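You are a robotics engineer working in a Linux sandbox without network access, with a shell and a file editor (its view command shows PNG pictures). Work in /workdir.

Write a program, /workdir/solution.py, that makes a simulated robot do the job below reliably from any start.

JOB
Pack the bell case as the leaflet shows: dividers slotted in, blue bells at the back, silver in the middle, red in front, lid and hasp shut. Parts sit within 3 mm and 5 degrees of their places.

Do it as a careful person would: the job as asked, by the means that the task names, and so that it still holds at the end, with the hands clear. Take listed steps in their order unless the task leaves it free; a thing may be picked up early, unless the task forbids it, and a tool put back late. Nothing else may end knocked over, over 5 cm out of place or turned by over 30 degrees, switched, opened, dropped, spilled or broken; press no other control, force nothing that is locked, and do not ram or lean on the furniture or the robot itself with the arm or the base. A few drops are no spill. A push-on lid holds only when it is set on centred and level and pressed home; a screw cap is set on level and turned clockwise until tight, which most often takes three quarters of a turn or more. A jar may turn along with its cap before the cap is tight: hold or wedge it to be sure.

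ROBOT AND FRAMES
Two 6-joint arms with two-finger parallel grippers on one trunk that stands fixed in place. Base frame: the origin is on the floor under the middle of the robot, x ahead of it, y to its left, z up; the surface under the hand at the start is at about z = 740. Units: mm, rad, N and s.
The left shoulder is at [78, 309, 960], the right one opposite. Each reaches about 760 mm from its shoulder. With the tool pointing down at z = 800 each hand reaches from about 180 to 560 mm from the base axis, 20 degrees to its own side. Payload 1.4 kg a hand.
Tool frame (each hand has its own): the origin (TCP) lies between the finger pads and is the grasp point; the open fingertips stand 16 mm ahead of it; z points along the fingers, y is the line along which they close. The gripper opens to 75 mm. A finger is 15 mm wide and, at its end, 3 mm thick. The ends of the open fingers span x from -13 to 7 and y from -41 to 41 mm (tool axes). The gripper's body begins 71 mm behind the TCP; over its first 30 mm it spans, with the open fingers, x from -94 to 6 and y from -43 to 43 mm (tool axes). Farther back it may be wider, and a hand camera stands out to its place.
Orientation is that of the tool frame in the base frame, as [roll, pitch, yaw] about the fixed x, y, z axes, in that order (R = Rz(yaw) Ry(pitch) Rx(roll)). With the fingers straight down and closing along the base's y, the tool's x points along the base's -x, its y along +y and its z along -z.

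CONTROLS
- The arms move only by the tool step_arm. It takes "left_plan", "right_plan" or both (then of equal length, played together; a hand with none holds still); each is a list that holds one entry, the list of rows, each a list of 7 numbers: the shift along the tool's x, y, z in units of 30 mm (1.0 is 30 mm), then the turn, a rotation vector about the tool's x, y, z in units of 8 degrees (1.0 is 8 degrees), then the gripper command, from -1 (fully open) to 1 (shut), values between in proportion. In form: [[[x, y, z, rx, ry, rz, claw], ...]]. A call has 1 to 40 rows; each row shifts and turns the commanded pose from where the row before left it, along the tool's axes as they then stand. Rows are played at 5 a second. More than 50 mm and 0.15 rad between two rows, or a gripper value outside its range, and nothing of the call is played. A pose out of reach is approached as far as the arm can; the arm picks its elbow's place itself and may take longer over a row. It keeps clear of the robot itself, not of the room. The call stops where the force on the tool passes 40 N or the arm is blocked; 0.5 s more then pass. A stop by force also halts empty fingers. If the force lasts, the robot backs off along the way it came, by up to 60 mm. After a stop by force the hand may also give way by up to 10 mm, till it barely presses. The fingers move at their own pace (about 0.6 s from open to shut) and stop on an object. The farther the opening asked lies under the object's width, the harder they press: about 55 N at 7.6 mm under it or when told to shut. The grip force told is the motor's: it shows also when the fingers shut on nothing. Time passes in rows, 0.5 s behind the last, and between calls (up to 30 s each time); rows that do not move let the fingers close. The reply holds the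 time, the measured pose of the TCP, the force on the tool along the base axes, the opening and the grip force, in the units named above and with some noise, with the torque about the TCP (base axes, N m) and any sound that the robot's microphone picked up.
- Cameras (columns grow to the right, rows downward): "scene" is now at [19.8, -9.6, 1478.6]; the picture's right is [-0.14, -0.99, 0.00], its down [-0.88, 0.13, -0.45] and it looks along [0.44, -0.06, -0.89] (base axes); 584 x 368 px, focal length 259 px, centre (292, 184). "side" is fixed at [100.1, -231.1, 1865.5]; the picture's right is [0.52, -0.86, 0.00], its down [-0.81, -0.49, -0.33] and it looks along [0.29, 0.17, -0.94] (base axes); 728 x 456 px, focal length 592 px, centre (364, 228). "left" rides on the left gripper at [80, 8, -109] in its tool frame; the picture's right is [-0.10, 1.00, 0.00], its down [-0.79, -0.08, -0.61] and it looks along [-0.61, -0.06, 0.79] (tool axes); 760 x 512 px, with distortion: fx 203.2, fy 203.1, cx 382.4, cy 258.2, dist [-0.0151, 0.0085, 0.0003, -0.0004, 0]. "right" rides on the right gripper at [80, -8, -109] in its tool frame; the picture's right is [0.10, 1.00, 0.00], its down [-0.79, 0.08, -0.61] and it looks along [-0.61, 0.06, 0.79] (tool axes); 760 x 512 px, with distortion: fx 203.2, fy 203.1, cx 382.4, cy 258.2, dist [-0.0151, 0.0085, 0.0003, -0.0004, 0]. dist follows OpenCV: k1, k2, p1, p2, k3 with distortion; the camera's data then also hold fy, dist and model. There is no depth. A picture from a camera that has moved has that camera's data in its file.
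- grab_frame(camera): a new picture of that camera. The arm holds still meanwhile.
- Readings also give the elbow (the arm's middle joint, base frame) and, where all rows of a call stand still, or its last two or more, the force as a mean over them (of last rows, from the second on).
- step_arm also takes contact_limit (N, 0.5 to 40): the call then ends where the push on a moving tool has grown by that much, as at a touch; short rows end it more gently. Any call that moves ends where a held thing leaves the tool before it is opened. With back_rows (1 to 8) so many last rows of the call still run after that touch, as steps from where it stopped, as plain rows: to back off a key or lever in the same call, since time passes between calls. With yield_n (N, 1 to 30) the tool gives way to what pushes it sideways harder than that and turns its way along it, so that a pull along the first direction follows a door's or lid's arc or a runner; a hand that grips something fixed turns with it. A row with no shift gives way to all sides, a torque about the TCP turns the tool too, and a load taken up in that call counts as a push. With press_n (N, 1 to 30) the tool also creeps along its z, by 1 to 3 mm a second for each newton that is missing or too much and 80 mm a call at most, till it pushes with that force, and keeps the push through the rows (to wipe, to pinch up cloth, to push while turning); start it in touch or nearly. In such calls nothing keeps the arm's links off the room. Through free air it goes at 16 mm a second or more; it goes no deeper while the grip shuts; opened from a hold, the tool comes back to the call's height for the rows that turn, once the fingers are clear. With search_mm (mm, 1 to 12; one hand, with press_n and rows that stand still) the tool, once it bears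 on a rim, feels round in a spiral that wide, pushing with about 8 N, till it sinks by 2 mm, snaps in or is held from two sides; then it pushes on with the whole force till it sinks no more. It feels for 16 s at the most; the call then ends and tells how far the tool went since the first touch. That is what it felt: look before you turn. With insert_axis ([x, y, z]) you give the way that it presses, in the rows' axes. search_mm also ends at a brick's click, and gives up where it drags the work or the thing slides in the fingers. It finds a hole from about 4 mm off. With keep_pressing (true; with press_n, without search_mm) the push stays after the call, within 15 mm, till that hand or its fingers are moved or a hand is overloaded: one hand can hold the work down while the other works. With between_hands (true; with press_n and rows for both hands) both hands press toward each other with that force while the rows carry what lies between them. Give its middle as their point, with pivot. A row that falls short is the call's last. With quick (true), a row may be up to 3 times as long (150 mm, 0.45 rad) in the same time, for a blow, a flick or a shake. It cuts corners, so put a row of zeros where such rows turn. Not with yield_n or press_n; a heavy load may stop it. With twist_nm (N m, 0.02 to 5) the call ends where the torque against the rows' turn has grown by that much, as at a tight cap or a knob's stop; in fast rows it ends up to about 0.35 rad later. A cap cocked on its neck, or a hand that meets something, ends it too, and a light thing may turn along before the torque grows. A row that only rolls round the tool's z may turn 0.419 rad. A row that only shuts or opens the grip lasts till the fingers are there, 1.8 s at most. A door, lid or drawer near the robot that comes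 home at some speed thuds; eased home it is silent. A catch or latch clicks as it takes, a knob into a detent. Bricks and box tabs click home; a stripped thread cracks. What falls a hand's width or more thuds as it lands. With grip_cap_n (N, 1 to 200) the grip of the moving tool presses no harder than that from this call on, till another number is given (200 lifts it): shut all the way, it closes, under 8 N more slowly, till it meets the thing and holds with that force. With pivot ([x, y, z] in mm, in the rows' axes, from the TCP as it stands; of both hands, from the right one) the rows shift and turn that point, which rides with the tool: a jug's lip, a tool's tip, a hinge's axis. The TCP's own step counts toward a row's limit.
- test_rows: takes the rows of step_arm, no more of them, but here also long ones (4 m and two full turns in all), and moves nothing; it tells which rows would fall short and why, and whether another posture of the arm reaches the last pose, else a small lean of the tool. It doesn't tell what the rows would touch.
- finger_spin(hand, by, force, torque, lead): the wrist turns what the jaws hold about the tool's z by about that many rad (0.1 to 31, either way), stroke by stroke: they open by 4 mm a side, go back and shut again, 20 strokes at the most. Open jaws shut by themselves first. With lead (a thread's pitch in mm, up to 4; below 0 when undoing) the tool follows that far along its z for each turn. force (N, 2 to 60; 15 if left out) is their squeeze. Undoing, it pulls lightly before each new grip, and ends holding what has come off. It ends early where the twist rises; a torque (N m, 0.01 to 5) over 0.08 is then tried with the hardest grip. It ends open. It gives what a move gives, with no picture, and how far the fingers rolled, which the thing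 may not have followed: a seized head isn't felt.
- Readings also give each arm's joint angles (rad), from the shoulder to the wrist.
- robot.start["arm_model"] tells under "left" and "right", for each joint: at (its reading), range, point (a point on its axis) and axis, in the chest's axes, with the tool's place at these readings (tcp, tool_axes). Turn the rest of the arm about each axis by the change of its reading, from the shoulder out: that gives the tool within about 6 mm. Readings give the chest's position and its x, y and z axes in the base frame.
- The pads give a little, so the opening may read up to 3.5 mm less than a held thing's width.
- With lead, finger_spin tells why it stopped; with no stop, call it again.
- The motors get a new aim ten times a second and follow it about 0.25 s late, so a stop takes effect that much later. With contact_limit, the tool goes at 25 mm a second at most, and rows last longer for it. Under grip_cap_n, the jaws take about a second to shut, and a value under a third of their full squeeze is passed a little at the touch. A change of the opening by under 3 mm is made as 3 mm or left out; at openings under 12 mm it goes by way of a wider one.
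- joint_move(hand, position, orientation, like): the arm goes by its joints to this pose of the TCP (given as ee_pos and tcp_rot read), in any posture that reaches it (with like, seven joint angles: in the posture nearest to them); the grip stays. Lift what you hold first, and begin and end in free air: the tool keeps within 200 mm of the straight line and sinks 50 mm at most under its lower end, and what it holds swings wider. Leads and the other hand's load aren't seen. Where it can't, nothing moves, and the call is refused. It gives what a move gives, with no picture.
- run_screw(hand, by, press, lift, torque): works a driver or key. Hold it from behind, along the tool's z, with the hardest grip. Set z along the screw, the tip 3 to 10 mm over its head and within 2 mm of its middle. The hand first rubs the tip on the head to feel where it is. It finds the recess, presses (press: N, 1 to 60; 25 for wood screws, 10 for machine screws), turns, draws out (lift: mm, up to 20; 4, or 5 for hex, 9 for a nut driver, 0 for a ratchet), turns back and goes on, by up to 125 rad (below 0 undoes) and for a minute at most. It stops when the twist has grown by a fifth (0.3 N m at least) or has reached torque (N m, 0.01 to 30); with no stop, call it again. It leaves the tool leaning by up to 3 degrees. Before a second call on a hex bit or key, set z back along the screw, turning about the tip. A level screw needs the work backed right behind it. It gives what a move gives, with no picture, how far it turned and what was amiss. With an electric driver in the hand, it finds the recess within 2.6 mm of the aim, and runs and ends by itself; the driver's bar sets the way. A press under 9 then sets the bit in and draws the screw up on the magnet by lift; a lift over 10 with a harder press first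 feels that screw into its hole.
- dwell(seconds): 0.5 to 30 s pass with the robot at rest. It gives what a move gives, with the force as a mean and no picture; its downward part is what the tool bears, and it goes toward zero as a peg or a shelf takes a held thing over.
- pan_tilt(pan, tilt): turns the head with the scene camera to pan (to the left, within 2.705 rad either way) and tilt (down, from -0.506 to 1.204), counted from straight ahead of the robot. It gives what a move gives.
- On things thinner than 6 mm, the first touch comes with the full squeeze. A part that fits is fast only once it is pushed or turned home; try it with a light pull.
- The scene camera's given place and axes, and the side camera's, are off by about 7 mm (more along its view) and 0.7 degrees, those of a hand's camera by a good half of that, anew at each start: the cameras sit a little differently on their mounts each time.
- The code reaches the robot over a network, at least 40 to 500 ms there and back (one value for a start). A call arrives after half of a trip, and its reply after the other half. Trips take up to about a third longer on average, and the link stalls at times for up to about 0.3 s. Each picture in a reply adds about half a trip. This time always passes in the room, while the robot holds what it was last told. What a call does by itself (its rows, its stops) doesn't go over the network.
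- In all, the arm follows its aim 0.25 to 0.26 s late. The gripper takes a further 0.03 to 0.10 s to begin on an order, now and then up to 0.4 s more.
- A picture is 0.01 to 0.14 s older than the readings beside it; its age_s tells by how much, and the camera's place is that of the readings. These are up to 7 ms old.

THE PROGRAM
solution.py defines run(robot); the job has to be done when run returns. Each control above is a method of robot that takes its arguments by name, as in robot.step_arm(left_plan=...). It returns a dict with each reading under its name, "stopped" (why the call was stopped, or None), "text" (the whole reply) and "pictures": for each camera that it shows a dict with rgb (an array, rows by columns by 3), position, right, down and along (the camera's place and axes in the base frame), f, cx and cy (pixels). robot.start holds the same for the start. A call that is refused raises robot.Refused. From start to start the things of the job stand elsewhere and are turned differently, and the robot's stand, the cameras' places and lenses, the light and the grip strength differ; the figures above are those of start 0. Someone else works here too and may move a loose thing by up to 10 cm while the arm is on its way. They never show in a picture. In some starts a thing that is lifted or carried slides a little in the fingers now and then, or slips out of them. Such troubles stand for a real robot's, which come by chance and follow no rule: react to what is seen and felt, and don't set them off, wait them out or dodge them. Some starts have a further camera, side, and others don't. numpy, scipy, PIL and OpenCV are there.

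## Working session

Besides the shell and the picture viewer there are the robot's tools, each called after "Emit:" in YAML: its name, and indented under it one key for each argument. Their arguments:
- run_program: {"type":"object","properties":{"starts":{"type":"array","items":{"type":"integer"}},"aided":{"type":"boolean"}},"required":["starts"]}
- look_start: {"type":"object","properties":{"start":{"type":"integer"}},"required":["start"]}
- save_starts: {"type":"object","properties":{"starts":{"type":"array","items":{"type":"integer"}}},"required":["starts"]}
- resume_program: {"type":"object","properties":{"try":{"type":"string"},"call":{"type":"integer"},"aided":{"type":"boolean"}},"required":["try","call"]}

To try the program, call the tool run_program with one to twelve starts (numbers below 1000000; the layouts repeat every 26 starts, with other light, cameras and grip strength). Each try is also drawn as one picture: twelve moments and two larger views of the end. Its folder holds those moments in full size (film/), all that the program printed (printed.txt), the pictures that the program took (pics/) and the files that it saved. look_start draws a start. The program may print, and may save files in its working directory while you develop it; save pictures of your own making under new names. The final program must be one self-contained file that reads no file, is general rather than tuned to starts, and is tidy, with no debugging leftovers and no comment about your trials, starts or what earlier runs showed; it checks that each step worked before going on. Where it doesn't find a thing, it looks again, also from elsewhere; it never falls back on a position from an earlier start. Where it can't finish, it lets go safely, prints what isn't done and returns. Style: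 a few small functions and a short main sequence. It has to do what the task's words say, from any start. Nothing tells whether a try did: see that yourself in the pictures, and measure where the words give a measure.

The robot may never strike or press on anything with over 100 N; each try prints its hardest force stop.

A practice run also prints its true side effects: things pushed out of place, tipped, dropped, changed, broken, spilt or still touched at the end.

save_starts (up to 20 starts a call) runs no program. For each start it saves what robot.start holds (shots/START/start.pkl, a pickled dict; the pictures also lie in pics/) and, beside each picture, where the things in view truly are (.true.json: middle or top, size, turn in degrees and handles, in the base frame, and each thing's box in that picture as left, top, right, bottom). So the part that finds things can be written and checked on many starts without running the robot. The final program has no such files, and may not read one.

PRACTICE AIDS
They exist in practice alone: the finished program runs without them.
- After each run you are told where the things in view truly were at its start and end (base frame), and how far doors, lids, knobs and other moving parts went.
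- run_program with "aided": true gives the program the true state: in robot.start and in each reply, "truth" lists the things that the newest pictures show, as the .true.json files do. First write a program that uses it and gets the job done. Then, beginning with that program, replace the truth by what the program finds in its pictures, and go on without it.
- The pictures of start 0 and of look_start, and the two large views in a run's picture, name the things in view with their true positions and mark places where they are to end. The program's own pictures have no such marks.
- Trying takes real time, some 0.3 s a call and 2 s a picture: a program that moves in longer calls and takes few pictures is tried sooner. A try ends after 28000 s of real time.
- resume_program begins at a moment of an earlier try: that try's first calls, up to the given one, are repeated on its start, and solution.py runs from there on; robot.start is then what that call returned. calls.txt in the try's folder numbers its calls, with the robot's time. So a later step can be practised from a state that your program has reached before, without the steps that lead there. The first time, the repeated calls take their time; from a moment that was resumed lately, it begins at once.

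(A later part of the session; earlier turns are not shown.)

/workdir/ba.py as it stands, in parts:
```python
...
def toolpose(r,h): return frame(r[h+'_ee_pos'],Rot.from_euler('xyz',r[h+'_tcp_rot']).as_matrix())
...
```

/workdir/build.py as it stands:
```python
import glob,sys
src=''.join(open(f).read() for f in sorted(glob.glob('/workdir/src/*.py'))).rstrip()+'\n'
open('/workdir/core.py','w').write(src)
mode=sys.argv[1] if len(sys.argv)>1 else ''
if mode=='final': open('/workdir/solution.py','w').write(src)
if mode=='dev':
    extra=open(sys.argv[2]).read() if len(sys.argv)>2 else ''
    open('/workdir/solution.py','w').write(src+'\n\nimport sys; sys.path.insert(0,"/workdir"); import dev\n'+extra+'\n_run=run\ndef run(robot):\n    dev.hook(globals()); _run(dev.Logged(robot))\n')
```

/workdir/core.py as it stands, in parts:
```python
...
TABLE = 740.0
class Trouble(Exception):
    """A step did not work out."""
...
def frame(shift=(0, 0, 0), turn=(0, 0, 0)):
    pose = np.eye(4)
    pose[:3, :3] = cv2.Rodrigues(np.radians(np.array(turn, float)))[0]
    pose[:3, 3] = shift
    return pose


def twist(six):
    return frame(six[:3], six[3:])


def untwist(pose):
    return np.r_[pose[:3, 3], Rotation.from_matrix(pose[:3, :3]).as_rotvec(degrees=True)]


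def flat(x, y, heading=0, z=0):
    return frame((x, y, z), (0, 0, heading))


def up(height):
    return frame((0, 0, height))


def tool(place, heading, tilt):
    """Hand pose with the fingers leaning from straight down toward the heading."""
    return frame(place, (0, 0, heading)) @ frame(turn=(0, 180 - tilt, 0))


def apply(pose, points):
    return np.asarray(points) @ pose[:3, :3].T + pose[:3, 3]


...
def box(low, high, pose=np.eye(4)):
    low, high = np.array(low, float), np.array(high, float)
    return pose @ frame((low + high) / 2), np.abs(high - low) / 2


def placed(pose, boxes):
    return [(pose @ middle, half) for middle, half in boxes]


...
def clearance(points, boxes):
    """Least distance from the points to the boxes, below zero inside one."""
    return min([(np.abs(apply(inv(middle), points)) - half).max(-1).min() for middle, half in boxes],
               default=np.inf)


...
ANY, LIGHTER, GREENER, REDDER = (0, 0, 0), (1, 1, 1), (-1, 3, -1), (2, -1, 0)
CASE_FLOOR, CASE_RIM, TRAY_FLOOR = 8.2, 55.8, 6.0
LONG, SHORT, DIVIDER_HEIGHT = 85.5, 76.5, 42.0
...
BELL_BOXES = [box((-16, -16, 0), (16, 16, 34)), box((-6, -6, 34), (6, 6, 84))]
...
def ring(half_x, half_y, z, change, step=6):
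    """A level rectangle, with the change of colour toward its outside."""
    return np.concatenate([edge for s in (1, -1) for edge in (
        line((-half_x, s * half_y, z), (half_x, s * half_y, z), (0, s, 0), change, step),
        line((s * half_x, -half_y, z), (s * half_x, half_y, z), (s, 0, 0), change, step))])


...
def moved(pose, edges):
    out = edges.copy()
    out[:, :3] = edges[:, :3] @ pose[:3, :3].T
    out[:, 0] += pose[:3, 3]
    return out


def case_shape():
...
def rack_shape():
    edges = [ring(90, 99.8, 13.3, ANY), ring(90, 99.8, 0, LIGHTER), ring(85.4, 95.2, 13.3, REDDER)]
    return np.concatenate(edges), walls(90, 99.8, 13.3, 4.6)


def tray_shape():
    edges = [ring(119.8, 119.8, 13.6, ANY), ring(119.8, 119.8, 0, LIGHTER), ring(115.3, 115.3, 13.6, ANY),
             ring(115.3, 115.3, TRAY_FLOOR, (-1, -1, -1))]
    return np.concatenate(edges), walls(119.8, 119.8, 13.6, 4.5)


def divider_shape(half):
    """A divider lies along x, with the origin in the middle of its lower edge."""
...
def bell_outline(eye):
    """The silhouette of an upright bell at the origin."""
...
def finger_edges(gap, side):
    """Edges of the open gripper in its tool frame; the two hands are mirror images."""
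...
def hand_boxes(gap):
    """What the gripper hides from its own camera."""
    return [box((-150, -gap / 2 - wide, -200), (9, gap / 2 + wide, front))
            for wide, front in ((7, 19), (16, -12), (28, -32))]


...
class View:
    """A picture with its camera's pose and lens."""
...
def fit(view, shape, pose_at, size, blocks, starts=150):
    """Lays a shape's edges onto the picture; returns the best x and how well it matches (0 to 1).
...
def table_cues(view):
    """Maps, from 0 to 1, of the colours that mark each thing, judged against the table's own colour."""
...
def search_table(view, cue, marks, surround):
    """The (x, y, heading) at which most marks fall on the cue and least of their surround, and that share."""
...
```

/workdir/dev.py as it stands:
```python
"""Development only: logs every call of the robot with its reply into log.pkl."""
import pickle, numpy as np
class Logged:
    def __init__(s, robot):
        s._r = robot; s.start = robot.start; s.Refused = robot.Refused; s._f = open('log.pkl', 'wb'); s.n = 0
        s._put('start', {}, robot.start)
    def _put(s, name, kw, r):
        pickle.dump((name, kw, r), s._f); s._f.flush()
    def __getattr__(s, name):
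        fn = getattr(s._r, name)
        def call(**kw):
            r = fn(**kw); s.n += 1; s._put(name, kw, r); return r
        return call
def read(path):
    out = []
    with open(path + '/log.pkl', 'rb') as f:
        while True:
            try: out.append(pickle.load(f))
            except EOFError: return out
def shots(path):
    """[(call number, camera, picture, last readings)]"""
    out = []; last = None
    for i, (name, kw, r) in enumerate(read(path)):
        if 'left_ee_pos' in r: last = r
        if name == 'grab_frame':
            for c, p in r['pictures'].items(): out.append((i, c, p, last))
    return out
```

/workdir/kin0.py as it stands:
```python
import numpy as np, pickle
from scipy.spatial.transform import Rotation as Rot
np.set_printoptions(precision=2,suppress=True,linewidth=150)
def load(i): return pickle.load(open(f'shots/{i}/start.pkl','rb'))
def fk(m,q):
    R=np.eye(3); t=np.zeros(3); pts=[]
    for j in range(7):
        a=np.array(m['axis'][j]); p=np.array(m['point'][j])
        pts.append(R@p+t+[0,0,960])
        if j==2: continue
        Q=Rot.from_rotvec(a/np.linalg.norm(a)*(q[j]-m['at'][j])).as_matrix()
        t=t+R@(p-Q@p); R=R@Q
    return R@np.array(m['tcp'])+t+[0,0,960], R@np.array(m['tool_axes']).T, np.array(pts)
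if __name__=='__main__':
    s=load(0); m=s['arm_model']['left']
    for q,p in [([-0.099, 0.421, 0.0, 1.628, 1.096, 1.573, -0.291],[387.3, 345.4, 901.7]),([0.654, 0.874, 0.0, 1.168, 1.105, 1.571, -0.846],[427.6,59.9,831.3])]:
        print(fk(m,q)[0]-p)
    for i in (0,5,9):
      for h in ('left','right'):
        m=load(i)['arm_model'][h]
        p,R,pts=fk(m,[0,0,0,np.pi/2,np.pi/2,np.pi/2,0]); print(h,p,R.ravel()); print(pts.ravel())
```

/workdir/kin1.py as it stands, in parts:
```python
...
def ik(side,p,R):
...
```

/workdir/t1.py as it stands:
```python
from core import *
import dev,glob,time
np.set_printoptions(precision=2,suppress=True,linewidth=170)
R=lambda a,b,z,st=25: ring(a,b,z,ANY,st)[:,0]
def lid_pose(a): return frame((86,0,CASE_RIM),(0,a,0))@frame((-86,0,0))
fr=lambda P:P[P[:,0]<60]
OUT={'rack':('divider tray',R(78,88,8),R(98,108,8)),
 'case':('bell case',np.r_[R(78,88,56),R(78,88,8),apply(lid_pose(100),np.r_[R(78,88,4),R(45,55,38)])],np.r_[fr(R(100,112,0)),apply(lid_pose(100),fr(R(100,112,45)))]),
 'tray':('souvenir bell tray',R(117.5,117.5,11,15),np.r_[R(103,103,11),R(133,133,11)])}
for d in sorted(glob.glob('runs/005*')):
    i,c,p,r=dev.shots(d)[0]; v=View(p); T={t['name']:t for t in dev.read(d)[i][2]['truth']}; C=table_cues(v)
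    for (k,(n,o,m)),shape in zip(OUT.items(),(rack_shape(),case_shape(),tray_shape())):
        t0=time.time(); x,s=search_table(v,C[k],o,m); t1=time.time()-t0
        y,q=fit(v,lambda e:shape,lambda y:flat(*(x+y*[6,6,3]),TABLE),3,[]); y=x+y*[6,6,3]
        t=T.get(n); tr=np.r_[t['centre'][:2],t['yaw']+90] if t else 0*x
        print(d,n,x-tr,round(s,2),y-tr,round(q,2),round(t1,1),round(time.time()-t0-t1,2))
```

```bash
cd /workdir && sed -i 's/np.r_\[R(78,88,56),R(78,88,8),apply(lid_pose(100),np.r_\[R(78,88,4),R(45,55,38)\])\]/np.r_[R(80,88,52),R(80,88,8),R(40,55,8),apply(lid_pose(100),np.r_[R(80,88,4),R(80,88,40)])]/; s/y\*\[6,6,3\]/y*[12,8,3]/g' t1.py && python3 t1.py | grep -v souv
cat > t3.py <<'E'
from core import *
import dev,glob,time,ba,pickle
np.set_printoptions(precision=2,suppress=True,linewidth=170)
SIG=np.array([3,3,5,.5,.5,.5])
for d in sorted(glob.glob('runs/005*')):
  L=dev.read(d)
  for h,side in (('left',1),('right',-1)):
    pics=[(L[0][2]['pictures'][h],L[0][2])]+[(p,r) for i,c,p,r in dev.shots(d) if c==h and r[h+'_finger_gap']>70]
    for p,r in pics:
        v=View(p); M=inv(ba.toolpose(r,h))@v.pose; v.pose=np.eye(4); e=finger_edges(r[h+'_finger_gap'],side)
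        x,q=fit(v,lambda eye:(e,[]),lambda x:twist(x*SIG)@inv(M),6,[])
        print(d[5:],h[0],x*SIG,round(q,2),untwist(M@inv(twist(x*SIG)))[:3])
E
python3 t3.py
```

```text
runs/005_start10 divider tray [-22.  15.   0.] 0.52 [ 5.04  2.58 -0.04] 0.68 0.4 0.05
runs/005_start10 bell case [18. -6.  0.] 0.66 [ 6.99  0.15 -0.55] 0.55 1.0 0.07
runs/005_start12 divider tray [3. 6. 2.] 0.52 [-5.47  1.45 -0.04] 0.76 0.2 0.04
runs/005_start12 bell case [10.  1.  3.] 0.62 [-1.14  2.2   0.82] 0.64 0.8 0.06
runs/005_start14 divider tray [ 0. -6.  0.] 0.6 [-9.34 -6.8  -0.19] 0.7 0.2 0.05
runs/005_start14 bell case [ 7. -9. -1.] 0.68 [ -2.02 -10.6   -1.1 ] 0.47 0.8 0.07
runs/005_start21 divider tray [ 6. -9. -2.] 0.47 [ -2.08 -15.88  -0.64] 0.55 0.2 0.05
runs/005_start21 bell case [10. -1. -2.] 0.6 [ 0.42 -8.07 -0.57] 0.51 0.9 0.06
runs/005_start24 divider tray [-3.  7.  1.] 0.6 [-5.71  3.78  0.26] 0.74 0.2 0.05
runs/005_start24 bell case [ 8. 11.  4.] 0.54 [-1.18  0.73  0.56] 0.74 0.8 0.07
runs/005_start3 divider tray [13. -7. -1.] 0.54 [ 9.38 -9.32 -1.51] 0.66 0.3 0.05
runs/005_start3 bell case [ 8.  5. -1.] 0.59 [ 6.46 -9.24 -1.19] 0.67 0.8 0.07
005_start10 l [ 0.36 -1.25 -4.64  0.01 -0.17 -0.14] 0.86 [  76.67    7.44 -106.32]
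005_start10 l [ 0.31 -1.28 -4.46 -0.04 -0.22 -0.11] 0.93 [  76.64    7.51 -106.39]
005_start10 l [ 0.27 -1.58 -4.7  -0.05 -0.2  -0.13] 0.71 [  76.94    7.53 -106.47]
005_start10 l [ 0.11 -1.36 -4.87 -0.02 -0.09 -0.09] 0.58 [  76.73    7.68 -106.31]
005_start10 r [ 1.35 -2.86 -9.52 -0.15  0.31 -0.01] 0.69 [  72.63   -8.75 -104.55]
005_start10 r [ 1.72 -2.53 -9.46 -0.21  0.25 -0.01] 0.81 [  72.57   -9.11 -104.53]
005_start10 r [ 1.58 -2.83 -9.1  -0.26  0.14  0.08] 0.76 [  72.78   -9.17 -104.62]
005_start12 l [ 1.74 -4.83 -3.98  0.27 -0.18 -0.04] 0.72 [  74.05    4.58 -108.73]
005_start12 l [ 1.37 -5.25 -4.42 -0.    0.02 -0.19] 0.73 [  73.62    5.32 -108.85]
005_start12 l [ 1.41 -5.13 -4.42  0.07  0.05 -0.22] 0.73 [  73.56    5.58 -108.83]
005_start12 l [ 2.13 -4.76 -4.04  0.27 -0.24  0.01] 0.57 [  73.93    4.69 -108.79]
005_start12 r [ 1.66 -1.99 -0.78  0.19  0.13 -0.09] 0.71 [  76.92   -9.54 -110.99]
005_start12 r [ 2.02 -2.54 -0.71  0.19  0.19 -0.06] 0.7 [  76.9   -9.6 -111. ]
005_start12 r [ 2.24 -2.2  -0.71  0.14  0.05 -0.04] 0.8 [  76.76   -9.92 -111.01]
005_start14 l [ 1.16 -4.22  2.56 -0.25  0.18  0.01] 0.68 [  77.66    6.13 -113.96]
005_start14 l [ 1.91 -4.83  2.71 -0.34 -0.05 -0.03] 0.91 [  77.73    5.48 -114.02]
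005_start14 l [ 1.68 -4.71  2.63 -0.33  0.13 -0.23] 0.75 [  77.58    6.17 -113.91]
005_start14 l [ 2.77 -4.63  2.35 -0.29 -0.13 -0.07] 0.54 [  77.88    5.1  -113.72]
005_start14 r [ 2.13  7.14  8.11 -0.16 -0.15 -0.13] 0.78 [  89.98  -10.45 -112.52]
005_start14 r [ 2.71  6.64  7.73 -0.24 -0.21 -0.24] 0.85 [  89.78  -10.5  -112.56]
005_start14 r [ 2.26  7.09  8.23 -0.17 -0.13 -0.28] 0.8 [  89.96  -10.49 -112.47]
005_start21 l [-0.82 -3.04  7.84 -0.16  0.07 -0.02] 0.53 [  82.07    8.4  -117.31]
005_start21 l [-0.47 -3.35  7.86 -0.17 -0.05 -0.03] 0.9 [  82.15    8.28 -117.28]
005_start21 l [-1.02 -3.    7.64 -0.09 -0.06 -0.05] 0.87 [  82.15    8.37 -117.15]
005_start21 l [-1.01 -2.36  7.63  0.18  0.07  0.13] 0.58 [  82.87    8.56 -116.84]
005_start21 r [1.17 0.77 8.15 0.23 0.04 0.08] 0.74 [  85.15   -9.54 -115.83]
005_start21 r [0.92 1.02 8.09 0.31 0.13 0.13] 0.89 [  85.21   -9.36 -115.8 ]
005_start21 r [1.2  0.72 8.3  0.3  0.04 0.1 ] 0.83 [  85.1    -9.76 -115.78]
005_start24 l [-0.51 -0.99 -1.25 -0.34  0.05  0.38] 0.59 [  79.19    8.29 -108.72]
005_start24 l [ 0.04 -0.87 -1.26 -0.32 -0.07  0.44] 0.8 [  79.27    8.07 -108.76]
005_start24 l [-0.98 -1.02 -1.21 -0.29 -0.    0.32] 0.71 [  79.15    8.31 -108.71]
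005_start24 l [-1.13 -0.86 -1.35 -0.37 -0.01  0.29] 0.47 [  79.23    8.35 -108.8 ]
005_start24 r [ 0.62 -2.33  1.61 -0.17  0.17  0.34] 0.64 [  79.16   -9.18 -112.9 ]
005_start24 r [-0.07 -1.69  1.56  0.02  0.44  0.29] 0.54 [  79.54   -8.39 -112.89]
005_start3 l [-5.11 -2.38  0.83  0.09 -0.39 -0.24] 0.68 [  77.96   12.8  -111.3 ]
005_start3 l [-5.35 -2.32  1.02  0.05 -0.34 -0.35] 0.87 [  77.93   13.11 -111.35]
005_start3 l [-5.6  -2.73  1.06  0.1  -0.36 -0.34] 0.92 [  77.88   13.23 -111.34]
005_start3 l [-4.88 -2.39  0.99  0.05 -0.24 -0.2 ] 0.56 [  77.83   13.03 -111.29]
005_start3 r [-3.79  1.79 -5.44  0.05  0.2  -0.13] 0.73 [  78.41   -3.71 -104.95]
005_start3 r [-3.34  1.29 -5.48 -0.08  0.27 -0.06] 0.71 [  78.41   -3.83 -105.  ]
005_start3 r [-2.45  1.49 -5.37 -0.23 -0.06 -0.1 ] 0.75 [  77.85   -4.54 -105.11]
```

```bash
cd /workdir && cat > src/40_arm.py <<'E'
# ---------------------------------------------------------------- arms

JOINT_LOW = np.array([-148.0, -88, 30, -88, 2, -118])
JOINT_HIGH = np.array([173.0, 118, 175, 88, 178, 118])
FULL_GAP = 75.0


def forward(side, joints):
    """Tool pose for six joint angles; side is 1 for the left arm and -1 for the right."""
    a, b, c, d, e, f = joints
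    return (flat(60, 300 * side, -side * a, 960) @ frame((20, 0, 0), (0, b, 0)) @ frame((0, 0, 264), (0, c - 90, 0))
            @ frame((245, 0, 60), (0, d - 90, 0)) @ frame((0, 0, -74), (side * (e - 90), 0, 0))
            @ flat(0, 0, side * f) @ tool((-44, 0, -166.3), 0, 0))


def inverse(side, pose):
    """Joint angles for a tool pose; out of reach, the elbow comes out straight."""
    wrist = apply(pose, (-44, 0, -166.3)) - (60, 300 * side, 960)
    swing = np.degrees(np.arctan2(wrist[1], wrist[0]))
    hand = (flat(0, 0, -swing) @ pose @ tool((0, 0, 0), 0, 0))[:3, :3]
    pitch, roll, spin = Rotation.from_matrix(hand).as_euler('YXZ')
    out, high = np.hypot(*wrist[:2]) - 20 + 74 * np.sin(pitch), wrist[2] + 74 * np.cos(pitch)
    upper, fore = 264, np.hypot(245, 60)
    bend = np.arccos(np.clip((out ** 2 + high ** 2 - upper ** 2 - fore ** 2) / (2 * upper * fore), -1, 1))
    shoulder = np.arctan2(out, high) - np.arctan2(fore * np.sin(bend), upper + fore * np.cos(bend))
    elbow = bend + np.arctan2(60, 245)
    return np.r_[-side * swing, np.degrees([shoulder, elbow, pitch - shoulder - elbow + np.pi,
                                            np.pi / 2 + side * roll, side * spin])]


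def blend(start, end, shares):
    """Tool poses on the straight way between two, with heading and tilt changing evenly."""
    ends = [np.r_[pose[:3, 3], Rotation.from_matrix((pose @ tool((0, 0, 0), 0, 0))[:3, :3]).as_euler('ZYX', True)]
            for pose in (start, end)]
    steps = [ends[0] + (ends[1] - ends[0]) * share for share in shares]
    return [tool(step[:3], step[3], -step[4]) @ frame(turn=(-step[5], 0, 0)) for step in steps]


def hand_points(gap):
    """Points on the fingers, the gripper's body, its camera and the wrist."""
    fingers = [(x, s * (gap / 2 + y), z) for s in (1, -1) for x, y, z in
               ((6, 3, 16), (-5, 3, 16), (6, 8, -12), (-32, 5, -12), (6, 24, -52), (-64, 10, -50))]
    body = list(product((6, -44, -94), (-43, 0, 43), (-71, -101)))
    camera = [(x, y, z) for x, z in ((63, -122), (97, -96), (111, -114), (77, -140)) for y in (-32, 0, 32)]
    return np.array(fingers + body + camera + list(product((-9, -79), (-35, 35), (-166, -200))))


class Arm:
    """Moves one hand in true coordinates, making up for joint offsets, sag and friction."""

    def __init__(self, robot, name, side):
        self.robot, self.name, self.side = robot, name, side
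        self.offsets, self.fix = np.zeros(6), np.eye(4)
        self.sag, self.drag = np.zeros(6), np.array([0.17, 0.35, 0.22, 0.25, 0.25, 0.25])
        self.opening, self.load = FULL_GAP, None
        self.read(robot.start)
        self.aim = self.joints
        self.told_mount = inv(forward(side, self.joints)) @ View(robot.start['pictures'][name]).pose
        self.mount = self.told_mount

    def read(self, reply):
        pose = frame(reply[self.name + '_ee_pos'])
        pose[:3, :3] = Rotation.from_euler('xyz', reply[self.name + '_tcp_rot']).as_matrix()
        self.joints, self.gap = inverse(self.side, pose), reply[self.name + '_finger_gap']

    @property
    def pose(self):
        return self.fix @ forward(self.side, self.joints + self.offsets)

    def solve(self, pose):
        return inverse(self.side, inv(self.fix) @ pose) - self.offsets

    def slack(self, pose):
        """Degrees left to the nearest joint limit."""
        joints = self.solve(pose)
        return min((joints - JOINT_LOW).min(), (JOINT_HIGH - joints).min())

    def view(self):
        view = View(self.robot.grab_frame(camera=self.name)['pictures'][self.name])
        self.joints = inverse(self.side, view.pose @ inv(self.told_mount))
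        view.pose = self.pose @ self.mount
        return view

    def play(self, steps, **options):
        """Sends shifts and turns of the commanded pose; returns why the arm stopped early, if it did."""
        rows = [[*map(float, step / (30, 30, 30, 8, 8, 8)), 1 - 2 * self.opening / FULL_GAP] for step in steps]
        for first in range(0, len(rows), 40):
            reply = self.robot.step_arm(**{self.name + '_plan': [rows[first:first + 40]]}, **options)
            self.read(reply)
            if reply['stopped']:
                self.aim = self.joints + self.sag
                return reply['stopped']
        return None

    def grip(self, opening):
        self.opening = opening
        self.play([np.zeros(6)] * 3)

    def follow(self, poses, touching=False, **options):
        """Plays a path. Each joint is led by its friction; what is missed in free air is learnt."""
        steps, last = [], self.joints
        if min(self.slack(pose) for pose in poses) < -10:
            raise Trouble(f'out of reach for the {self.name} arm')
        for joints in map(self.solve, poses):
            way = np.sign(joints - last)
            aim = joints + self.sag + way * self.drag
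            steps.append(untwist(inv(forward(self.side, self.aim)) @ forward(self.side, aim)))
            self.aim, last = aim, joints
        stopped = self.play(steps + [np.zeros(6)] * 2, **options)
        if not stopped and not touching:
            missed = np.clip(last - self.joints, -0.6, 0.6)
            self.sag = np.clip(self.sag + 0.5 * missed, -2.5, 2.5)
            self.drag = np.clip(self.drag + 0.08 * missed * way, 0.03, 0.8)
        return stopped

    def move(self, goal, step=25, **options):
        way = untwist(inv(self.pose) @ goal)
        count = int(np.ceil(max(norm(way[:3]) / step, norm(way[3:]) / 4.5, 1)))
        shares = 0.5 - 0.5 * np.cos(np.pi * np.arange(1, count + 1) / count)
        return self.follow(blend(self.pose, goal, shares), **options)

    def go(self, goal, step=25):
        stopped = self.move(goal, step)
        if stopped:
            raise Trouble(stopped)

    def settle(self, goal, point=(0, 0, 0), within=0.8, step=8):
        """Moves until a point that rides with the tool is where the goal pose has it."""
        for _ in range(5):
            if norm(apply(self.pose, point) - apply(goal, point)) < within:
                return
            self.go(goal, step)


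E
cat > src/50_table.py <<'E'
# ---------------------------------------------------------------- what stands on the table

def lid_pose(angle):
    """The lid's frame in the case's; shut, it lies on the middle of the rim."""
    return frame((86, 0, CASE_RIM), (0, angle, 0)) @ frame((-86, 0, 0))


class Part:
    """A divider or a bell; its pose counts from its holder, which is a thing or an arm."""

    def __init__(self, kind, holder, pose):
        self.kind, self.holder, self.local = kind, holder, pose
        self.is_bell = kind not in ('long', 'short')
        self.half = {'long': LONG, 'short': SHORT}.get(kind)
        self.solid = divider_shape(self.half) if self.half else (np.zeros((0, 4, 3)), BELL_BOXES)
        self.extent = (21, 21, 84) if self.is_bell else (self.half, 2, DIVIDER_HEIGHT)

    @property
    def pose(self):
        return self.holder.pose @ self.local

    def shape(self, eye):
        return (bell_outline(eye), []) if self.is_bell else self.solid

    def corners(self):
        x, y, z = self.extent
        return np.array(list(product((-x, 0, x), (-y, y), (0, z / 2))))


class Thing:
    """The case, the rack or the tray."""

    def __init__(self, table, index, name, shape, marks, surround):
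        self.table, self.name, self.slots = table, name, slice(12 + 3 * index, 15 + 3 * index)
        self.bare, self.marks, self.surround = shape, marks, surround

    @property
    def pose(self):
        return flat(*self.table.state[self.slots], TABLE)

    def parts(self):
        return [part for part in self.table.parts if part.holder is self]

    def shape(self, _eye):
        return (np.concatenate([self.bare[0]] + [moved(part.local, part.solid[0]) for part in self.parts()]),
                self.bare[1] + [block for part in self.parts() for block in placed(part.local, part.solid[1])])


class Table:
    """Keeps a Kalman estimate of both arms' joint offsets and of where the things stand."""

    def __init__(self, robot):
        def marks(half_x, half_y, z, limit=np.inf):
            points = ring(half_x, half_y, z, ANY, 20)[:, 0]
            return points[points[:, 0] < limit]

        self.robot, self.parts, self.lid = robot, [], 100.0
        self.left, self.right = self.arms = Arm(robot, 'left', 1), Arm(robot, 'right', -1)
        self.state, self.cov = np.zeros(21), np.diag([1.5 ** 2] * 12 + [0.0] * 9)
        lid = lid_pose(self.lid)
        self.case = Thing(self, 0, 'case', case_shape(),
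                          np.r_[marks(80, 88, 52), marks(80, 88, 8), marks(40, 55, 8),
                                apply(lid, np.r_[marks(80, 88, 4), marks(80, 88, 40)])],
                          np.r_[marks(100, 112, 0, 60), apply(lid, marks(100, 112, 45, 60))])
        self.rack = Thing(self, 1, 'rack', rack_shape(), marks(78, 88, 8), marks(98, 108, 8))
        self.tray = Thing(self, 2, 'tray', tray_shape(), marks(117.5, 117.5, 11),
                          np.r_[marks(103, 103, 11), marks(133, 133, 11)])

    def doubt(self, thing, mm, degrees):
        extra = np.zeros(21)
        extra[thing.slots] = mm ** 2, mm ** 2, degrees ** 2
        return np.diag(extra)

    def spot(self, view, thing):
        """Finds a thing anywhere in a picture of the head camera; tells whether it did."""
        place, share = search_table(view, table_cues(view)[thing.name], thing.marks, thing.surround)
        x, match = fit(view, thing.shape, lambda x: flat(*(place + x * (12, 8, 3)), TABLE), 3, [])
        place = place + x * (12, 8, 3)
        note('spot', thing.name, place, share, match)
        if share < 0.3 or match < 0.25:
            return False
        if norm((place - self.state[thing.slots]) / (30, 30, 5)) > 1:
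            self.state[thing.slots] = place
            self.cov[thing.slots], self.cov[:, thing.slots] = 0, 0
        self.cov += self.doubt(thing, 9, 1.5)
        return True

    def blocks(self, arm, *without):
        """What hides things from a hand's camera."""
        return placed(arm.pose, hand_boxes(arm.gap)) + [
            block for part in self.parts if part not in without for block in placed(part.pose, part.solid[1])]

    def look(self, arm, thing):
        """Fits a thing in a new picture of the hand's camera, and corrects the arm by it."""
        def in_tool(state):
            return inv(forward(arm.side, arm.joints + state[own])) @ flat(*state[thing.slots], TABLE)

        view, own = arm.view(), slice(0, 6) if arm is self.left else slice(6, 12)
        guess, noise = in_tool(self.state), np.diag([0.8, 0.8, 0.8, 0.25, 0.25, 0.25]) ** 2
        slopes = np.stack([untwist(in_tool(self.state + 0.01 * e) @ inv(guess)) / 0.01 for e in np.eye(21)], 1)
        hand, blocks, found = arm.pose, self.blocks(arm, *thing.parts()), []
        for mm, degrees, starts in ((2, 1, 150), (12, 5, 700)):
            spread = np.linalg.cholesky(slopes @ (self.cov + self.doubt(thing, mm, degrees)) @ slopes.T + 3 * noise)
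            x, match = fit(view, thing.shape, lambda x: hand @ twist(spread @ x) @ guess, 6, blocks, starts)
            found.append((match, *spread @ x))
            if match > 0.55:
                break
        match, *error = max(found)
        surprise = error @ inv(slopes @ self.cov @ slopes.T + noise) @ error
        note('look', arm.name, thing.name, match, np.array(error), surprise)
        if match < 0.3:
            raise Trouble(f'the {thing.name} is not where it was')
        self.cov += self.doubt(thing, 20, 8) if surprise > 20 else self.doubt(thing, 0.2, 0.1)
        gain = self.cov @ slopes.T @ inv(slopes @ self.cov @ slopes.T + noise)
        self.state, self.cov = self.state + gain @ error, self.cov - gain @ slopes @ self.cov
        self.left.offsets, self.right.offsets = self.state[:6], self.state[6:12]
        arm.fix = thing.pose @ inv(twist(error) @ guess) @ inv(forward(arm.side, arm.joints + arm.offsets))
        view.pose = arm.pose @ arm.mount
        return view

    def measure(self, view, arm, part, spread, starts=60):
        """Refines a part's pose along the axes that the spread allows; returns the match."""
        axes, pose = np.diag(spread)[:, np.array(spread) > 0], part.pose
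        blocks = self.blocks(arm, part) + placed(self.case.pose, self.case.bare[1][:4])
        if part.holder is not arm:
            blocks += placed(part.holder.pose, part.holder.bare[1])
        x, match = fit(view, part.shape, lambda x: pose @ twist(axes @ x), axes.shape[1], blocks, starts)
        note('measure', part.kind, match, axes @ x)
        part.local = part.local @ twist(axes @ x)
        return match

    def obstacles(self, *without):
        """What a hand has to keep clear of; the leaflet stands behind the tray."""
        lid = self.case.pose @ lid_pose(self.lid)
        boxes = [box((-86, -95, 0), (86, 95, 46), lid), box((-140, -14, -5), (-86, 14, 30), lid),
                 box((-999, -999, 0), (999, 999, TABLE)), box((150, -260, 0), (300, 200, 330), self.tray.pose)]
        boxes += [wall for thing in (self.case, self.rack, self.tray) for wall in placed(thing.pose, thing.bare[1][:4])]
        return boxes + [box((-x, -y, 0), (x, y, z), part.pose) for part in self.parts for x, y, z in [part.extent]
                        if part not in without and part.holder not in self.arms]

    def room(self, arm, poses, points, *without):
        """The least of the clearance in mm and the joints' slack in degrees over some poses."""
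        return min(clearance(np.concatenate([apply(pose, points) for pose in poses]), self.obstacles(*without)),
                   min(map(arm.slack, poses)) + 5)

    def travel(self, arm, goal):
        """Takes a hand to the goal, drawing it back on the way as far as the lid and the rest require."""
        def room(route):
            stops = [arm.pose] + route
            return self.room(arm, [pose for a, b in zip(stops, stops[1:])
                                   for pose in blend(a, b, np.linspace(0, 1, 12))], points)

        points = hand_points(max(arm.gap, arm.opening))
        if arm.load:
            points = np.r_[points, apply(arm.load.local, arm.load.corners())]
        height = max(arm.pose[2, 3], goal[2, 3], TABLE + 150)
        routes = [[goal]] + [[frame((-back, 0, height - pose[2, 3])) @ pose for pose in (arm.pose, goal)] + [goal]
                             for back in (0, 40, 80, 120, 160)]
        enough = min(self.room(arm, [arm.pose, goal], points) - 2, 15)
        route = max(routes, key=lambda route: min(room(route), enough))
        note('travel', arm.name, len(route), room(route), enough)
        for pose in route:
            arm.go(pose)


E
cat > src/60_job.py <<'E'
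# ---------------------------------------------------------------- the job

def note(*words):
    pass


def park(table, arm):
    table.travel(arm, tool((240, 480 * arm.side, 960), 0, 0))


def survey(table):
    """Finds the three things with the head camera, from other directions if need be."""
    missing = [table.case, table.rack, table.tray]
    for pan, tilt in ((0.1, 1.08), (0.45, 1.0), (-0.35, 1.0), (0.1, 0.85)):
        table.robot.pan_tilt(pan=pan, tilt=tilt)
        view = View(table.robot.grab_frame(camera='scene')['pictures']['scene'])
        missing = [thing for thing in missing if not table.spot(view, thing)]
        if not missing:
            return
    raise Trouble(f'the {missing[0].name} was not found')


def calibrate(table, arm):
    """Finds where the hand's camera truly sits, from the open fingers in its picture."""
    spread, found = np.array([3, 3, 5, 0.5, 0.5, 0.5]), []
    for heading in (20, 50, -10):
        table.travel(arm, tool((340, 360 * arm.side, 910), heading * arm.side, 5))
        view, edges = arm.view(), finger_edges(arm.gap, arm.side)
        view.pose = np.eye(4)
        x, match = fit(view, lambda _: (edges, []), lambda x: twist(x * spread) @ inv(arm.told_mount), 6, [])
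        found.append((match, *x))
        note('calibrate', match, x * spread)
        if match > 0.78:
            break
    arm.mount = arm.told_mount @ inv(twist(max(found)[1:] * spread))


def overlook(table, arm, thing, turn=0):
    """Looks at a thing from well above its front."""
    poses = [thing.pose @ tool((x, y, 170), heading, tilt) for x, y, heading, tilt in
             product((-30, -60, -90), (0, 40 * arm.side), (turn, turn - 25 * arm.side), (10, 25, 40))]
    points = hand_points(arm.gap)
    table.travel(arm, max(poses, key=lambda pose: min(table.room(arm, [pose], points), 25)))
    return table.look(arm, thing)


def grasp_pose(part, heading, tilt):
    """The hand in the frame of a part that it holds."""
    return tool((0, 0, 70 if part.is_bell else 38), heading, tilt)


def lift_of(part):
    return 96 if part.is_bell else 62


def best_heading(table, arm, part, place, tilt):
    """How well, and with which heading, a hand can hold a part at a place and above it."""
    def merit(heading):
        low = place @ grasp_pose(part, heading, tilt)
        poses = [low, up(lift_of(part) / 2) @ low, up(lift_of(part)) @ low]
        return min(table.room(arm, poses, hand_points(26), part), 14) - 0.02 * abs(arm.solve(low)[5])

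    return max((merit(heading), heading) for heading in (range(-180, 180, 10) if part.is_bell else (0, 180)))


def plan(table, arm, part, goal):
    """The merit, tilt and headings of the best grasp that suits both the part's place and the goal."""
    options = []
    for tilt in (20, 25, 30, 35) if part.is_bell else (5, 15, 25, 35, 42):
        (here, take), (there, put) = (best_heading(table, arm, part, place, tilt) for place in (part.pose, goal))
        options.append((min(here, there) - 0.03 * tilt, tilt, take, put))
    return max(options)


def pick(table, arm, part, heading, tilt):
    holder = part.holder
    grasp = grasp_pose(part, heading, tilt)
    arm.opening = 26
    table.travel(arm, up(lift_of(part)) @ part.pose @ grasp)
    table.measure(table.look(arm, holder), arm, part, (3, 3, 0, 0, 0, 0) if part.is_bell else (3, 0.5, 0, 0, 0, 0.3))
    arm.go(up(32) @ part.pose @ grasp, 12)
    table.measure(table.look(arm, holder), arm, part, (1, 1, 0, 0, 0, 0) if part.is_bell else (1, 0.5, 0, 0, 0, 0.3))
    arm.settle(part.pose @ grasp)
    arm.grip(0)
    note('grip', arm.gap, untwist(inv(grasp) @ inv(part.pose) @ arm.pose))
    shift = untwist(inv(arm.pose) @ part.pose @ grasp)
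    part.local = twist(shift * (1, 0, 1, 0, 1, 0)) @ inv(grasp_pose(part, 0, tilt))
    part.holder, arm.load = arm, part
    arm.go(up(lift_of(part)) @ arm.pose, 10)


def put(table, arm, holder, place, heading):
    part = arm.load

    def hand(height):
        return up(height) @ holder.pose @ place @ flat(0, 0, heading) @ inv(part.local)

    table.travel(arm, hand(lift_of(part)))
    view = table.look(arm, holder)
    table.measure(view, arm, part, (1, 0.3, 1, 0.2, 1, 0.2))
    arm.settle(hand(53), part.local[:3, 3], 2)
    view = table.look(arm, holder)
    arm.settle(hand(51), part.local[:3, 3])
    for height in (40, 25, 0):
        stopped = arm.move(hand(height), 4, touching=True)
        note('down', height, stopped, untwist(inv(holder.pose @ place @ flat(0, 0, heading)) @ part.pose))
    part.local, part.holder, arm.load = place, holder, None
    arm.grip(24)
    arm.go(up(lift_of(part)) @ arm.pose, 12)
    table.measure(table.look(arm, holder), arm, part, (1.5, 1.5, 0, 0, 0, 0) if part.is_bell else (1, 1, 3, 0, 2, 0.5))


def run(robot):
    table = Table(robot)
    for arm in table.arms:
        arm.go(tool((240, 480 * arm.side, 960), 0, 0))
    dividers = [Part(kind, table.rack, flat(x, 0, 90, TRAY_FLOOR))
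                for kind, x in (('long', 60), ('long', 20), ('short', -20), ('short', -60))]
    table.parts += dividers
    survey(table)
    calibrate(table, table.left)
    overlook(table, table.left, table.rack)
    overlook(table, table.left, table.case)
    slots = [flat(26.25, 0, 90, CASE_FLOOR), flat(-26.25, 0, 90, CASE_FLOOR),
             flat(0, -29.3, 0, CASE_FLOOR), flat(0, 29.3, 0, CASE_FLOOR)]
    for part, slot in zip(dividers, slots):
        merit, tilt, take, leave = plan(table, table.left, part, table.case.pose @ slot)
        note('plan', merit, tilt, take, leave)
        pick(table, table.left, part, take, tilt)
        put(table, table.left, table.case, slot, leave)
    park(table, table.left)
    calibrate(table, table.right)
    overlook(table, table.right, table.tray)
    overlook(table, table.right, table.tray, 30)
    overlook(table, table.right, table.case)
    park(table, table.right)
E
cat >> dev.py <<'E'

CUR=[None]
_oi=Logged.__init__
def _ni(s,robot): _oi(s,robot); CUR[0]=s
Logged.__init__=_ni
def note(*w):
    f=lambda x: np.array2string(np.asarray(x,float),precision=1,suppress_small=True,max_line_width=200,floatmode='fixed') if isinstance(x,(np.ndarray,list,tuple)) else '%.2f'%x if isinstance(x,float) else str(x)
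    line='%3d '%(CUR[0].n if CUR[0] else 0)+' '.join(map(f,w))
    if CUR[0] is None or getattr(CUR[0],'loud',0): print(line)
    else: open('notes.txt','a').write(line+'\n')
def hook(g): g['note']=note
class Replay:
    """plays back a log: for checking vision offline (valid as long as the calls stay the same in kind)"""
    class Refused(Exception): pass
    def __init__(s,path):
        s.L=read(path); s.start=s.L[0][2]; s.n=0; s.loud=1; CUR[0]=s
    def __getattr__(s,name):
        def call(**kw):
            if name=='grab_frame':
                while s.L[s.n+1][0]!='grab_frame': s.n+=1
            elif s.L[s.n+1][0]=='grab_frame': return next(r for n,k,r in s.L[s.n::-1] if 'left_ee_pos' in r)
            s.n+=1; return s.L[s.n][2]
        return call
E
python3 build.py dev && python3 - <<'E'
from core import *
import kin1
np.set_printoptions(precision=3,suppress=True)
for side in (1,-1):
    T=tool((420,100*side,850),-40,25)@frame(turn=(2,1,0)); q=inverse(side,T); print(q,np.degrees(kin1.ik(side,T[:3,3],T[:3,:3])),untwist(inv(forward(side,q))@T))
    print(untwist(inv(blend(tool((0,0,0),3,4),T,[1])[0])@T))
E
```

```text
[ 27.439  24.866 105.186  26.862  82.966 -11.565] [ 27.439  24.866 105.186  26.862  82.966 -11.565] [ 0.  0.  0.  0.  0. -0.]
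[ 0.  0.  0. -0.  0. -0.]
[ 32.939  33.265  90.754  50.606 113.505  72.262] [ 32.939  33.265  90.754  50.606 113.505  72.262] [ 0.  0.  0. -0.  0.  0.]
[ 0.  0.  0. -0.  0. -0.]
```

Emit:
run_program:
  starts: [0]

```text
start 0: the program ran to its end; ended at 192 s after 109 calls; force stops 0; side effects: none; picture: runs/007_start0/film.png
truly, at the start (base frame, mm): bell case middle [443.0, 59.0, 768.0], turned -86.0 degrees; long divider middle [447.0, 333.0, 767.0], turned -101.0 degrees; short divider middle [368.0, 349.0, 767.0], turned -101.0 degrees; long divider middle [407.0, 341.0, 767.0], turned -101.0 degrees; short divider middle [329.0, 357.0, 767.0], turned -101.0 degrees; blue souvenir bell middle [463.0, -222.0, 788.0], turned 93.0 degrees; blue souvenir bell middle [317.0, -305.0, 788.0], turned 93.0 degrees; blue souvenir bell middle [383.0, -151.0, 788.0], turned 93.0 degrees; silver souvenir bell middle [309.0, -156.0, 788.0], turned 93.0 degrees; silver souvenir bell middle [467.0, -297.0, 788.0], turned 93.0 degrees; silver souvenir bell middle [388.0, -226.0, 788.0], turned 93.0 degrees; red souvenir bell middle [403.0, -311.0, 788.0], turned -112.0 degrees; red souvenir bell middle [458.0, -147.0, 788.0], turned 93.0 degrees; red souvenir bell middle [313.0, -231.0, 788.0], turned 93.0 degrees; divider tray middle [388.0, 345.0, 753.0], turned -101.0 degrees; souvenir bell tray middle [388.0, -226.0, 747.0], turned -87.0 degrees
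truly, at the end (base frame, mm): bell case middle [444.0, 59.0, 768.0], turned -86.0 degrees; long divider middle [474.0, 61.0, 769.0], turned 94.0 degrees; short divider middle [449.0, 30.0, 769.0], turned -176.0 degrees; long divider middle [421.0, 58.0, 769.0], turned 94.0 degrees; short divider middle [446.0, 89.0, 769.0], turned -176.0 degrees; blue souvenir bell middle [463.0, -222.0, 788.0], turned 93.0 degrees; blue souvenir bell middle [317.0, -305.0, 788.0], turned 93.0 degrees; blue souvenir bell middle [383.0, -151.0, 788.0], turned 93.0 degrees; silver souvenir bell middle [309.0, -156.0, 788.0], turned 93.0 degrees; silver souvenir bell middle [467.0, -297.0, 788.0], turned 93.0 degrees; silver souvenir bell middle [388.0, -226.0, 788.0], turned 93.0 degrees; red souvenir bell middle [403.0, -311.0, 788.0], turned -112.0 degrees; red souvenir bell middle [458.0, -147.0, 788.0], turned 93.0 degrees; red souvenir bell middle [313.0, -231.0, 788.0], turned 93.0 degrees; divider tray middle [388.0, 345.0, 753.0], turned -101.0 degrees; souvenir bell tray middle [388.0, -226.0, 747.0], turned -87.0 degrees
truly, parts that move: bell case lid turns from 0 (shut) to 100 (open) degrees: 100 at the start, 99.8 to 100 on the way, 99.8 at the end; brass hasp turns from 0 (shut) to 100 (open) degrees: 80 at the start, 80 to 80 on the way, 80 at the end
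.0  0.1]
 45 grip 1.70 [ 0.9 -0.9  0.2 -0.0  0.2  0.2]
 46 travel left 1 13.04 12.40
 48 look left case 0.58 [-1.6 -1.4 -0.7  0.1 -0.3  0.1] 7.65
 48 measure long 0.78 [-0.4  0.1  0.0 -0.0 -0.0 -0.0]
 50 look left case 0.58 [-1.0 -1.2 -0.8  0.1 -0.3  0.0] 5.67
 53 down 40 None [ 1.4  0.4 44.7  0.2 -0.2 -0.0]
 54 down 25 None [-0.8  0.2 26.1 -0.2 -0.0  0.2]
 55 down 0 None [ 0.6 -1.0  0.7 -0.0 -0.0 -0.1]
 58 look left case 0.59 [-0.1 -0.1 -0.8  0.2 -0.5 -0.0] 4.87
 58 measure long 0.71 [0.3 0.1 0.7 0.0 0.5 0.0]
 58 plan 11.55 25 0 0
 58 travel left 1 30.94 15
 60 look left rack 0.61 [-0.3 -0.0  0.6 -0.2 -0.3 -0.0] 2.84
 60 measure short 0.70 [-0.2 -0.1  0.0  0.0  0.0 -0.1]
 62 look left rack 0.61 [ 1.0 -0.8  0.5 -0.1 -0.3  0.2] 4.53
 62 measure short 0.70 [0.0 0.0 0.0 0.0 0.0 0.1]
 64 grip 1.70 [ 0.1 -0.7 -0.2 -0.0 -0.2  0.1]
 65 travel left 1 11.86 9.86
 67 look left case 0.64 [-0.4 -0.3 -0.6  0.0  0.1 -0.2] 1.50
 67 measure short 0.44 [ 0.0  0.0  0.0 -0.0 -0.1 -0.1]
 70 look left case 0.65 [-0.5  0.0 -0.4  0.1  0.1 -0.2] 1.51
 72 down 40 None [-1.3 -0.5 37.7  0.2 -0.0 -0.3]
 73 down 25 None [-0.2  0.9 25.2  0.1  0.2 -0.0]
 74 down 0 None [-0.4 -0.1  1.0  0.2  0.2 -0.1]
 77 look left case 0.64 [-1.0  0.5 -0.8  0.2  0.0 -0.2] 4.01
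 77 measure short 0.69 [-0.0  0.2  1.3  0.0  0.3 -0.2]
 77 plan 11.94 15 0 0
 77 travel left 1 19.12 15
 79 look left rack 0.57 [-0.6  0.6  1.1 -0.1 -0.4 -0.0] 4.82
 79 measure short 0.64 [ 0.2  0.1  0.0  0.0  0.0 -0.0]
 81 look left rack 0.57 [ 0.2 -0.5  1.0 -0.2 -0.3  0.2] 4.62
 81 measure short 0.71 [-0.1  0.0  0.0  0.0  0.0  0.0]
 83 grip 1.70 [ 0.7  0.6  1.0  0.1  0.1 -0.4]
 84 travel left 1 11.86 9.86
 86 look left case 0.62 [0.2 0.4 0.3 0.4 0.2 0.2] 4.32
 86 measure short 0.42 [ 0.2  0.1  0.1 -0.0  0.1 -0.1]
 88 look left case 0.62 [-1.0  2.1  0.3  0.4  0.1 -0.2] 9.80
 94 down 40 None [ 1.5 -0.1 46.4 -0.1 -0.3  0.2]
 95 down 25 None [ 1.1 -0.7 44.9  0.3 -0.7  0.0]
 96 down 0 None [-0.6  0.2  2.8 -0.0  0.2  0.0]
 99 look left case 0.63 [-1.0  1.6  0.3  0.3  0.2 -0.1] 6.51
 99 measure short 0.70 [0.0 0.1 1.1 0.0 0.3 0.1]
 99 travel left 1 21.54 15
100 travel right 1 22.28 15
102 calibrate 0.82 [-1.9  1.7 -1.8 -0.0  0.2  0.2]
102 travel right 1 37.30 15
104 look right tray 0.62 [ 3.0 -1.5  4.7  1.3 -0.1 -2.3] 2.58
104 travel right 1 41.33 15
106 look right tray 0.59 [ 2.5  3.3  0.4 -0.2 -0.1  0.0] 13.07
106 travel right 1 33.31 15
108 look right case 0.77 [ -1.9   5.0 -12.4  -0.4  -0.1  -1.1] 36.36
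108 travel right 1 23.50 15
```

```bash
cd /workdir && d=$(ls -d runs/* | tail -1) && cat $d/notes.txt
```

```text
cat: runs/007_start0/notes.txt: No such file or directory
```

```bash
cd /workdir && sed -i 's/def _ni(s,robot): _oi(s,robot); CUR\[0\]=s/def _ni(s,robot): _oi(s,robot); CUR[0]=s; s.loud=0/' dev.py && head -42 runs/007_start0/printed.txt; ls runs/007_start0/pics | grep png | tr '\n' ' '
```

```text
  4 spot case [459.2  56.2   4.2] 0.6630678 0.60
  4 spot rack [400.0 343.9 -11.4] 0.5592271 0.65
  4 spot tray [ 396.8 -227.6    3.3] 0.7133649 0.53
  4 travel left 1 22.16 15
  6 calibrate 0.91 [ 1.4  5.1  8.1 -0.1  0.1 -0.0]
  6 travel left 1 37.56 15
  8 look left rack 0.63 [11.5 -0.6 -0.4 -1.4  2.0  2.4] 3.80
  8 travel left 1 25.10 15
 10 look left case 0.63 [ 4.8 -1.2 -2.3  0.3  0.2  0.6] 1.34
 10 plan 11.41 25 0 180
 10 travel left 1 25.60 15
 12 look left rack 0.55 [-0.0  1.2  0.9 -0.3 -0.4 -0.4] 5.38
 12 measure long 0.67 [-0.3 -0.1  0.0  0.0  0.0 -0.0]
 14 look left rack 0.54 [ 1.5  0.0 -0.1  0.0 -0.3  0.1] 3.01
 14 measure long 0.60 [-0.2  0.0  0.0  0.0  0.0  0.0]
 20 grip 1.40 [ 0.5  0.0  0.1  0.3  0.1 -0.3]
 21 travel left 3 14.40 12.40
 25 look left case 0.62 [-0.5  1.5 -0.7 -0.2 -0.4 -0.1] 3.70
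 25 measure long 0.79 [ 0.1  0.1  0.3 -0.0  0.3 -0.1]
 27 look left case 0.59 [-0.3  0.5 -0.6 -0.0 -0.3 -0.1] 1.70
 33 down 40 None [-0.5  1.2 45.0  0.2 -0.3 -0.1]
 34 down 25 None [ 1.6 -0.8 42.3 -0.4 -1.2  0.2]
 35 down 0 None [ 0.9 -0.8  5.1 -0.1 -0.5 -0.0]
 38 look left case 0.60 [-0.9  0.5 -0.3  0.2 -0.2  0.0] 2.42
 38 measure long 0.80 [ 0.0 -0.1  0.7  0.0 -0.5 -0.1]
 38 plan 12.53 5 0 180
 38 travel left 1 22.56 15
 40 look left rack 0.61 [-0.7  1.1  1.2 -0.1 -0.3 -0.2] 5.66
 40 measure long 0.71 [-0.3 -0.0  0.0  0.0  0.0 -0.0]
 42 look left rack 0.59 [-0.7  0.5  1.4 -0.2 -0.3 -0.1] 5.18
 42 measure long 0.66 [-0.3  0.0  0.0  0.0  0.0  0.1]
 45 grip 1.70 [ 0.9 -0.9  0.2 -0.0  0.2  0.2]
 46 travel left 1 13.04 12.40
 48 look left case 0.58 [-1.6 -1.4 -0.7  0.1 -0.3  0.1] 7.65
 48 measure long 0.78 [-0.4  0.1  0.0 -0.0 -0.0 -0.0]
 50 look left case 0.58 [-1.0 -1.2 -0.8  0.1 -0.3  0.0] 5.67
 53 down 40 None [ 1.4  0.4 44.7  0.2 -0.2 -0.0]
 54 down 25 None [-0.8  0.2 26.1 -0.2 -0.0  0.2]
 55 down 0 None [ 0.6 -1.0  0.7 -0.0 -0.0 -0.1]
 58 look left case 0.59 [-0.1 -0.1 -0.8  0.2 -0.5 -0.0] 4.87
 58 measure long 0.71 [0.3 0.1 0.7 0.0 0.5 0.0]
 58 plan 11.55 25 0 0
000_left.png 000_right.png 000_scene.png 000_side.png 004_scene.png 006_left.png 009_left.png 011_left.png 014_left.png 016_left.png 030_left.png 032_left.png 046_left.png 049_left.png 051_left.png 059_left.png 061_left.png 071_left.png 074_left.png 076_left.png 082_left.png 086_left.png 094_left.png 097_left.png 099_left.png 105_left.png 107_left.png 120_left.png 124_right.png 126_right.png 128_right.png 130_right.png 
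```

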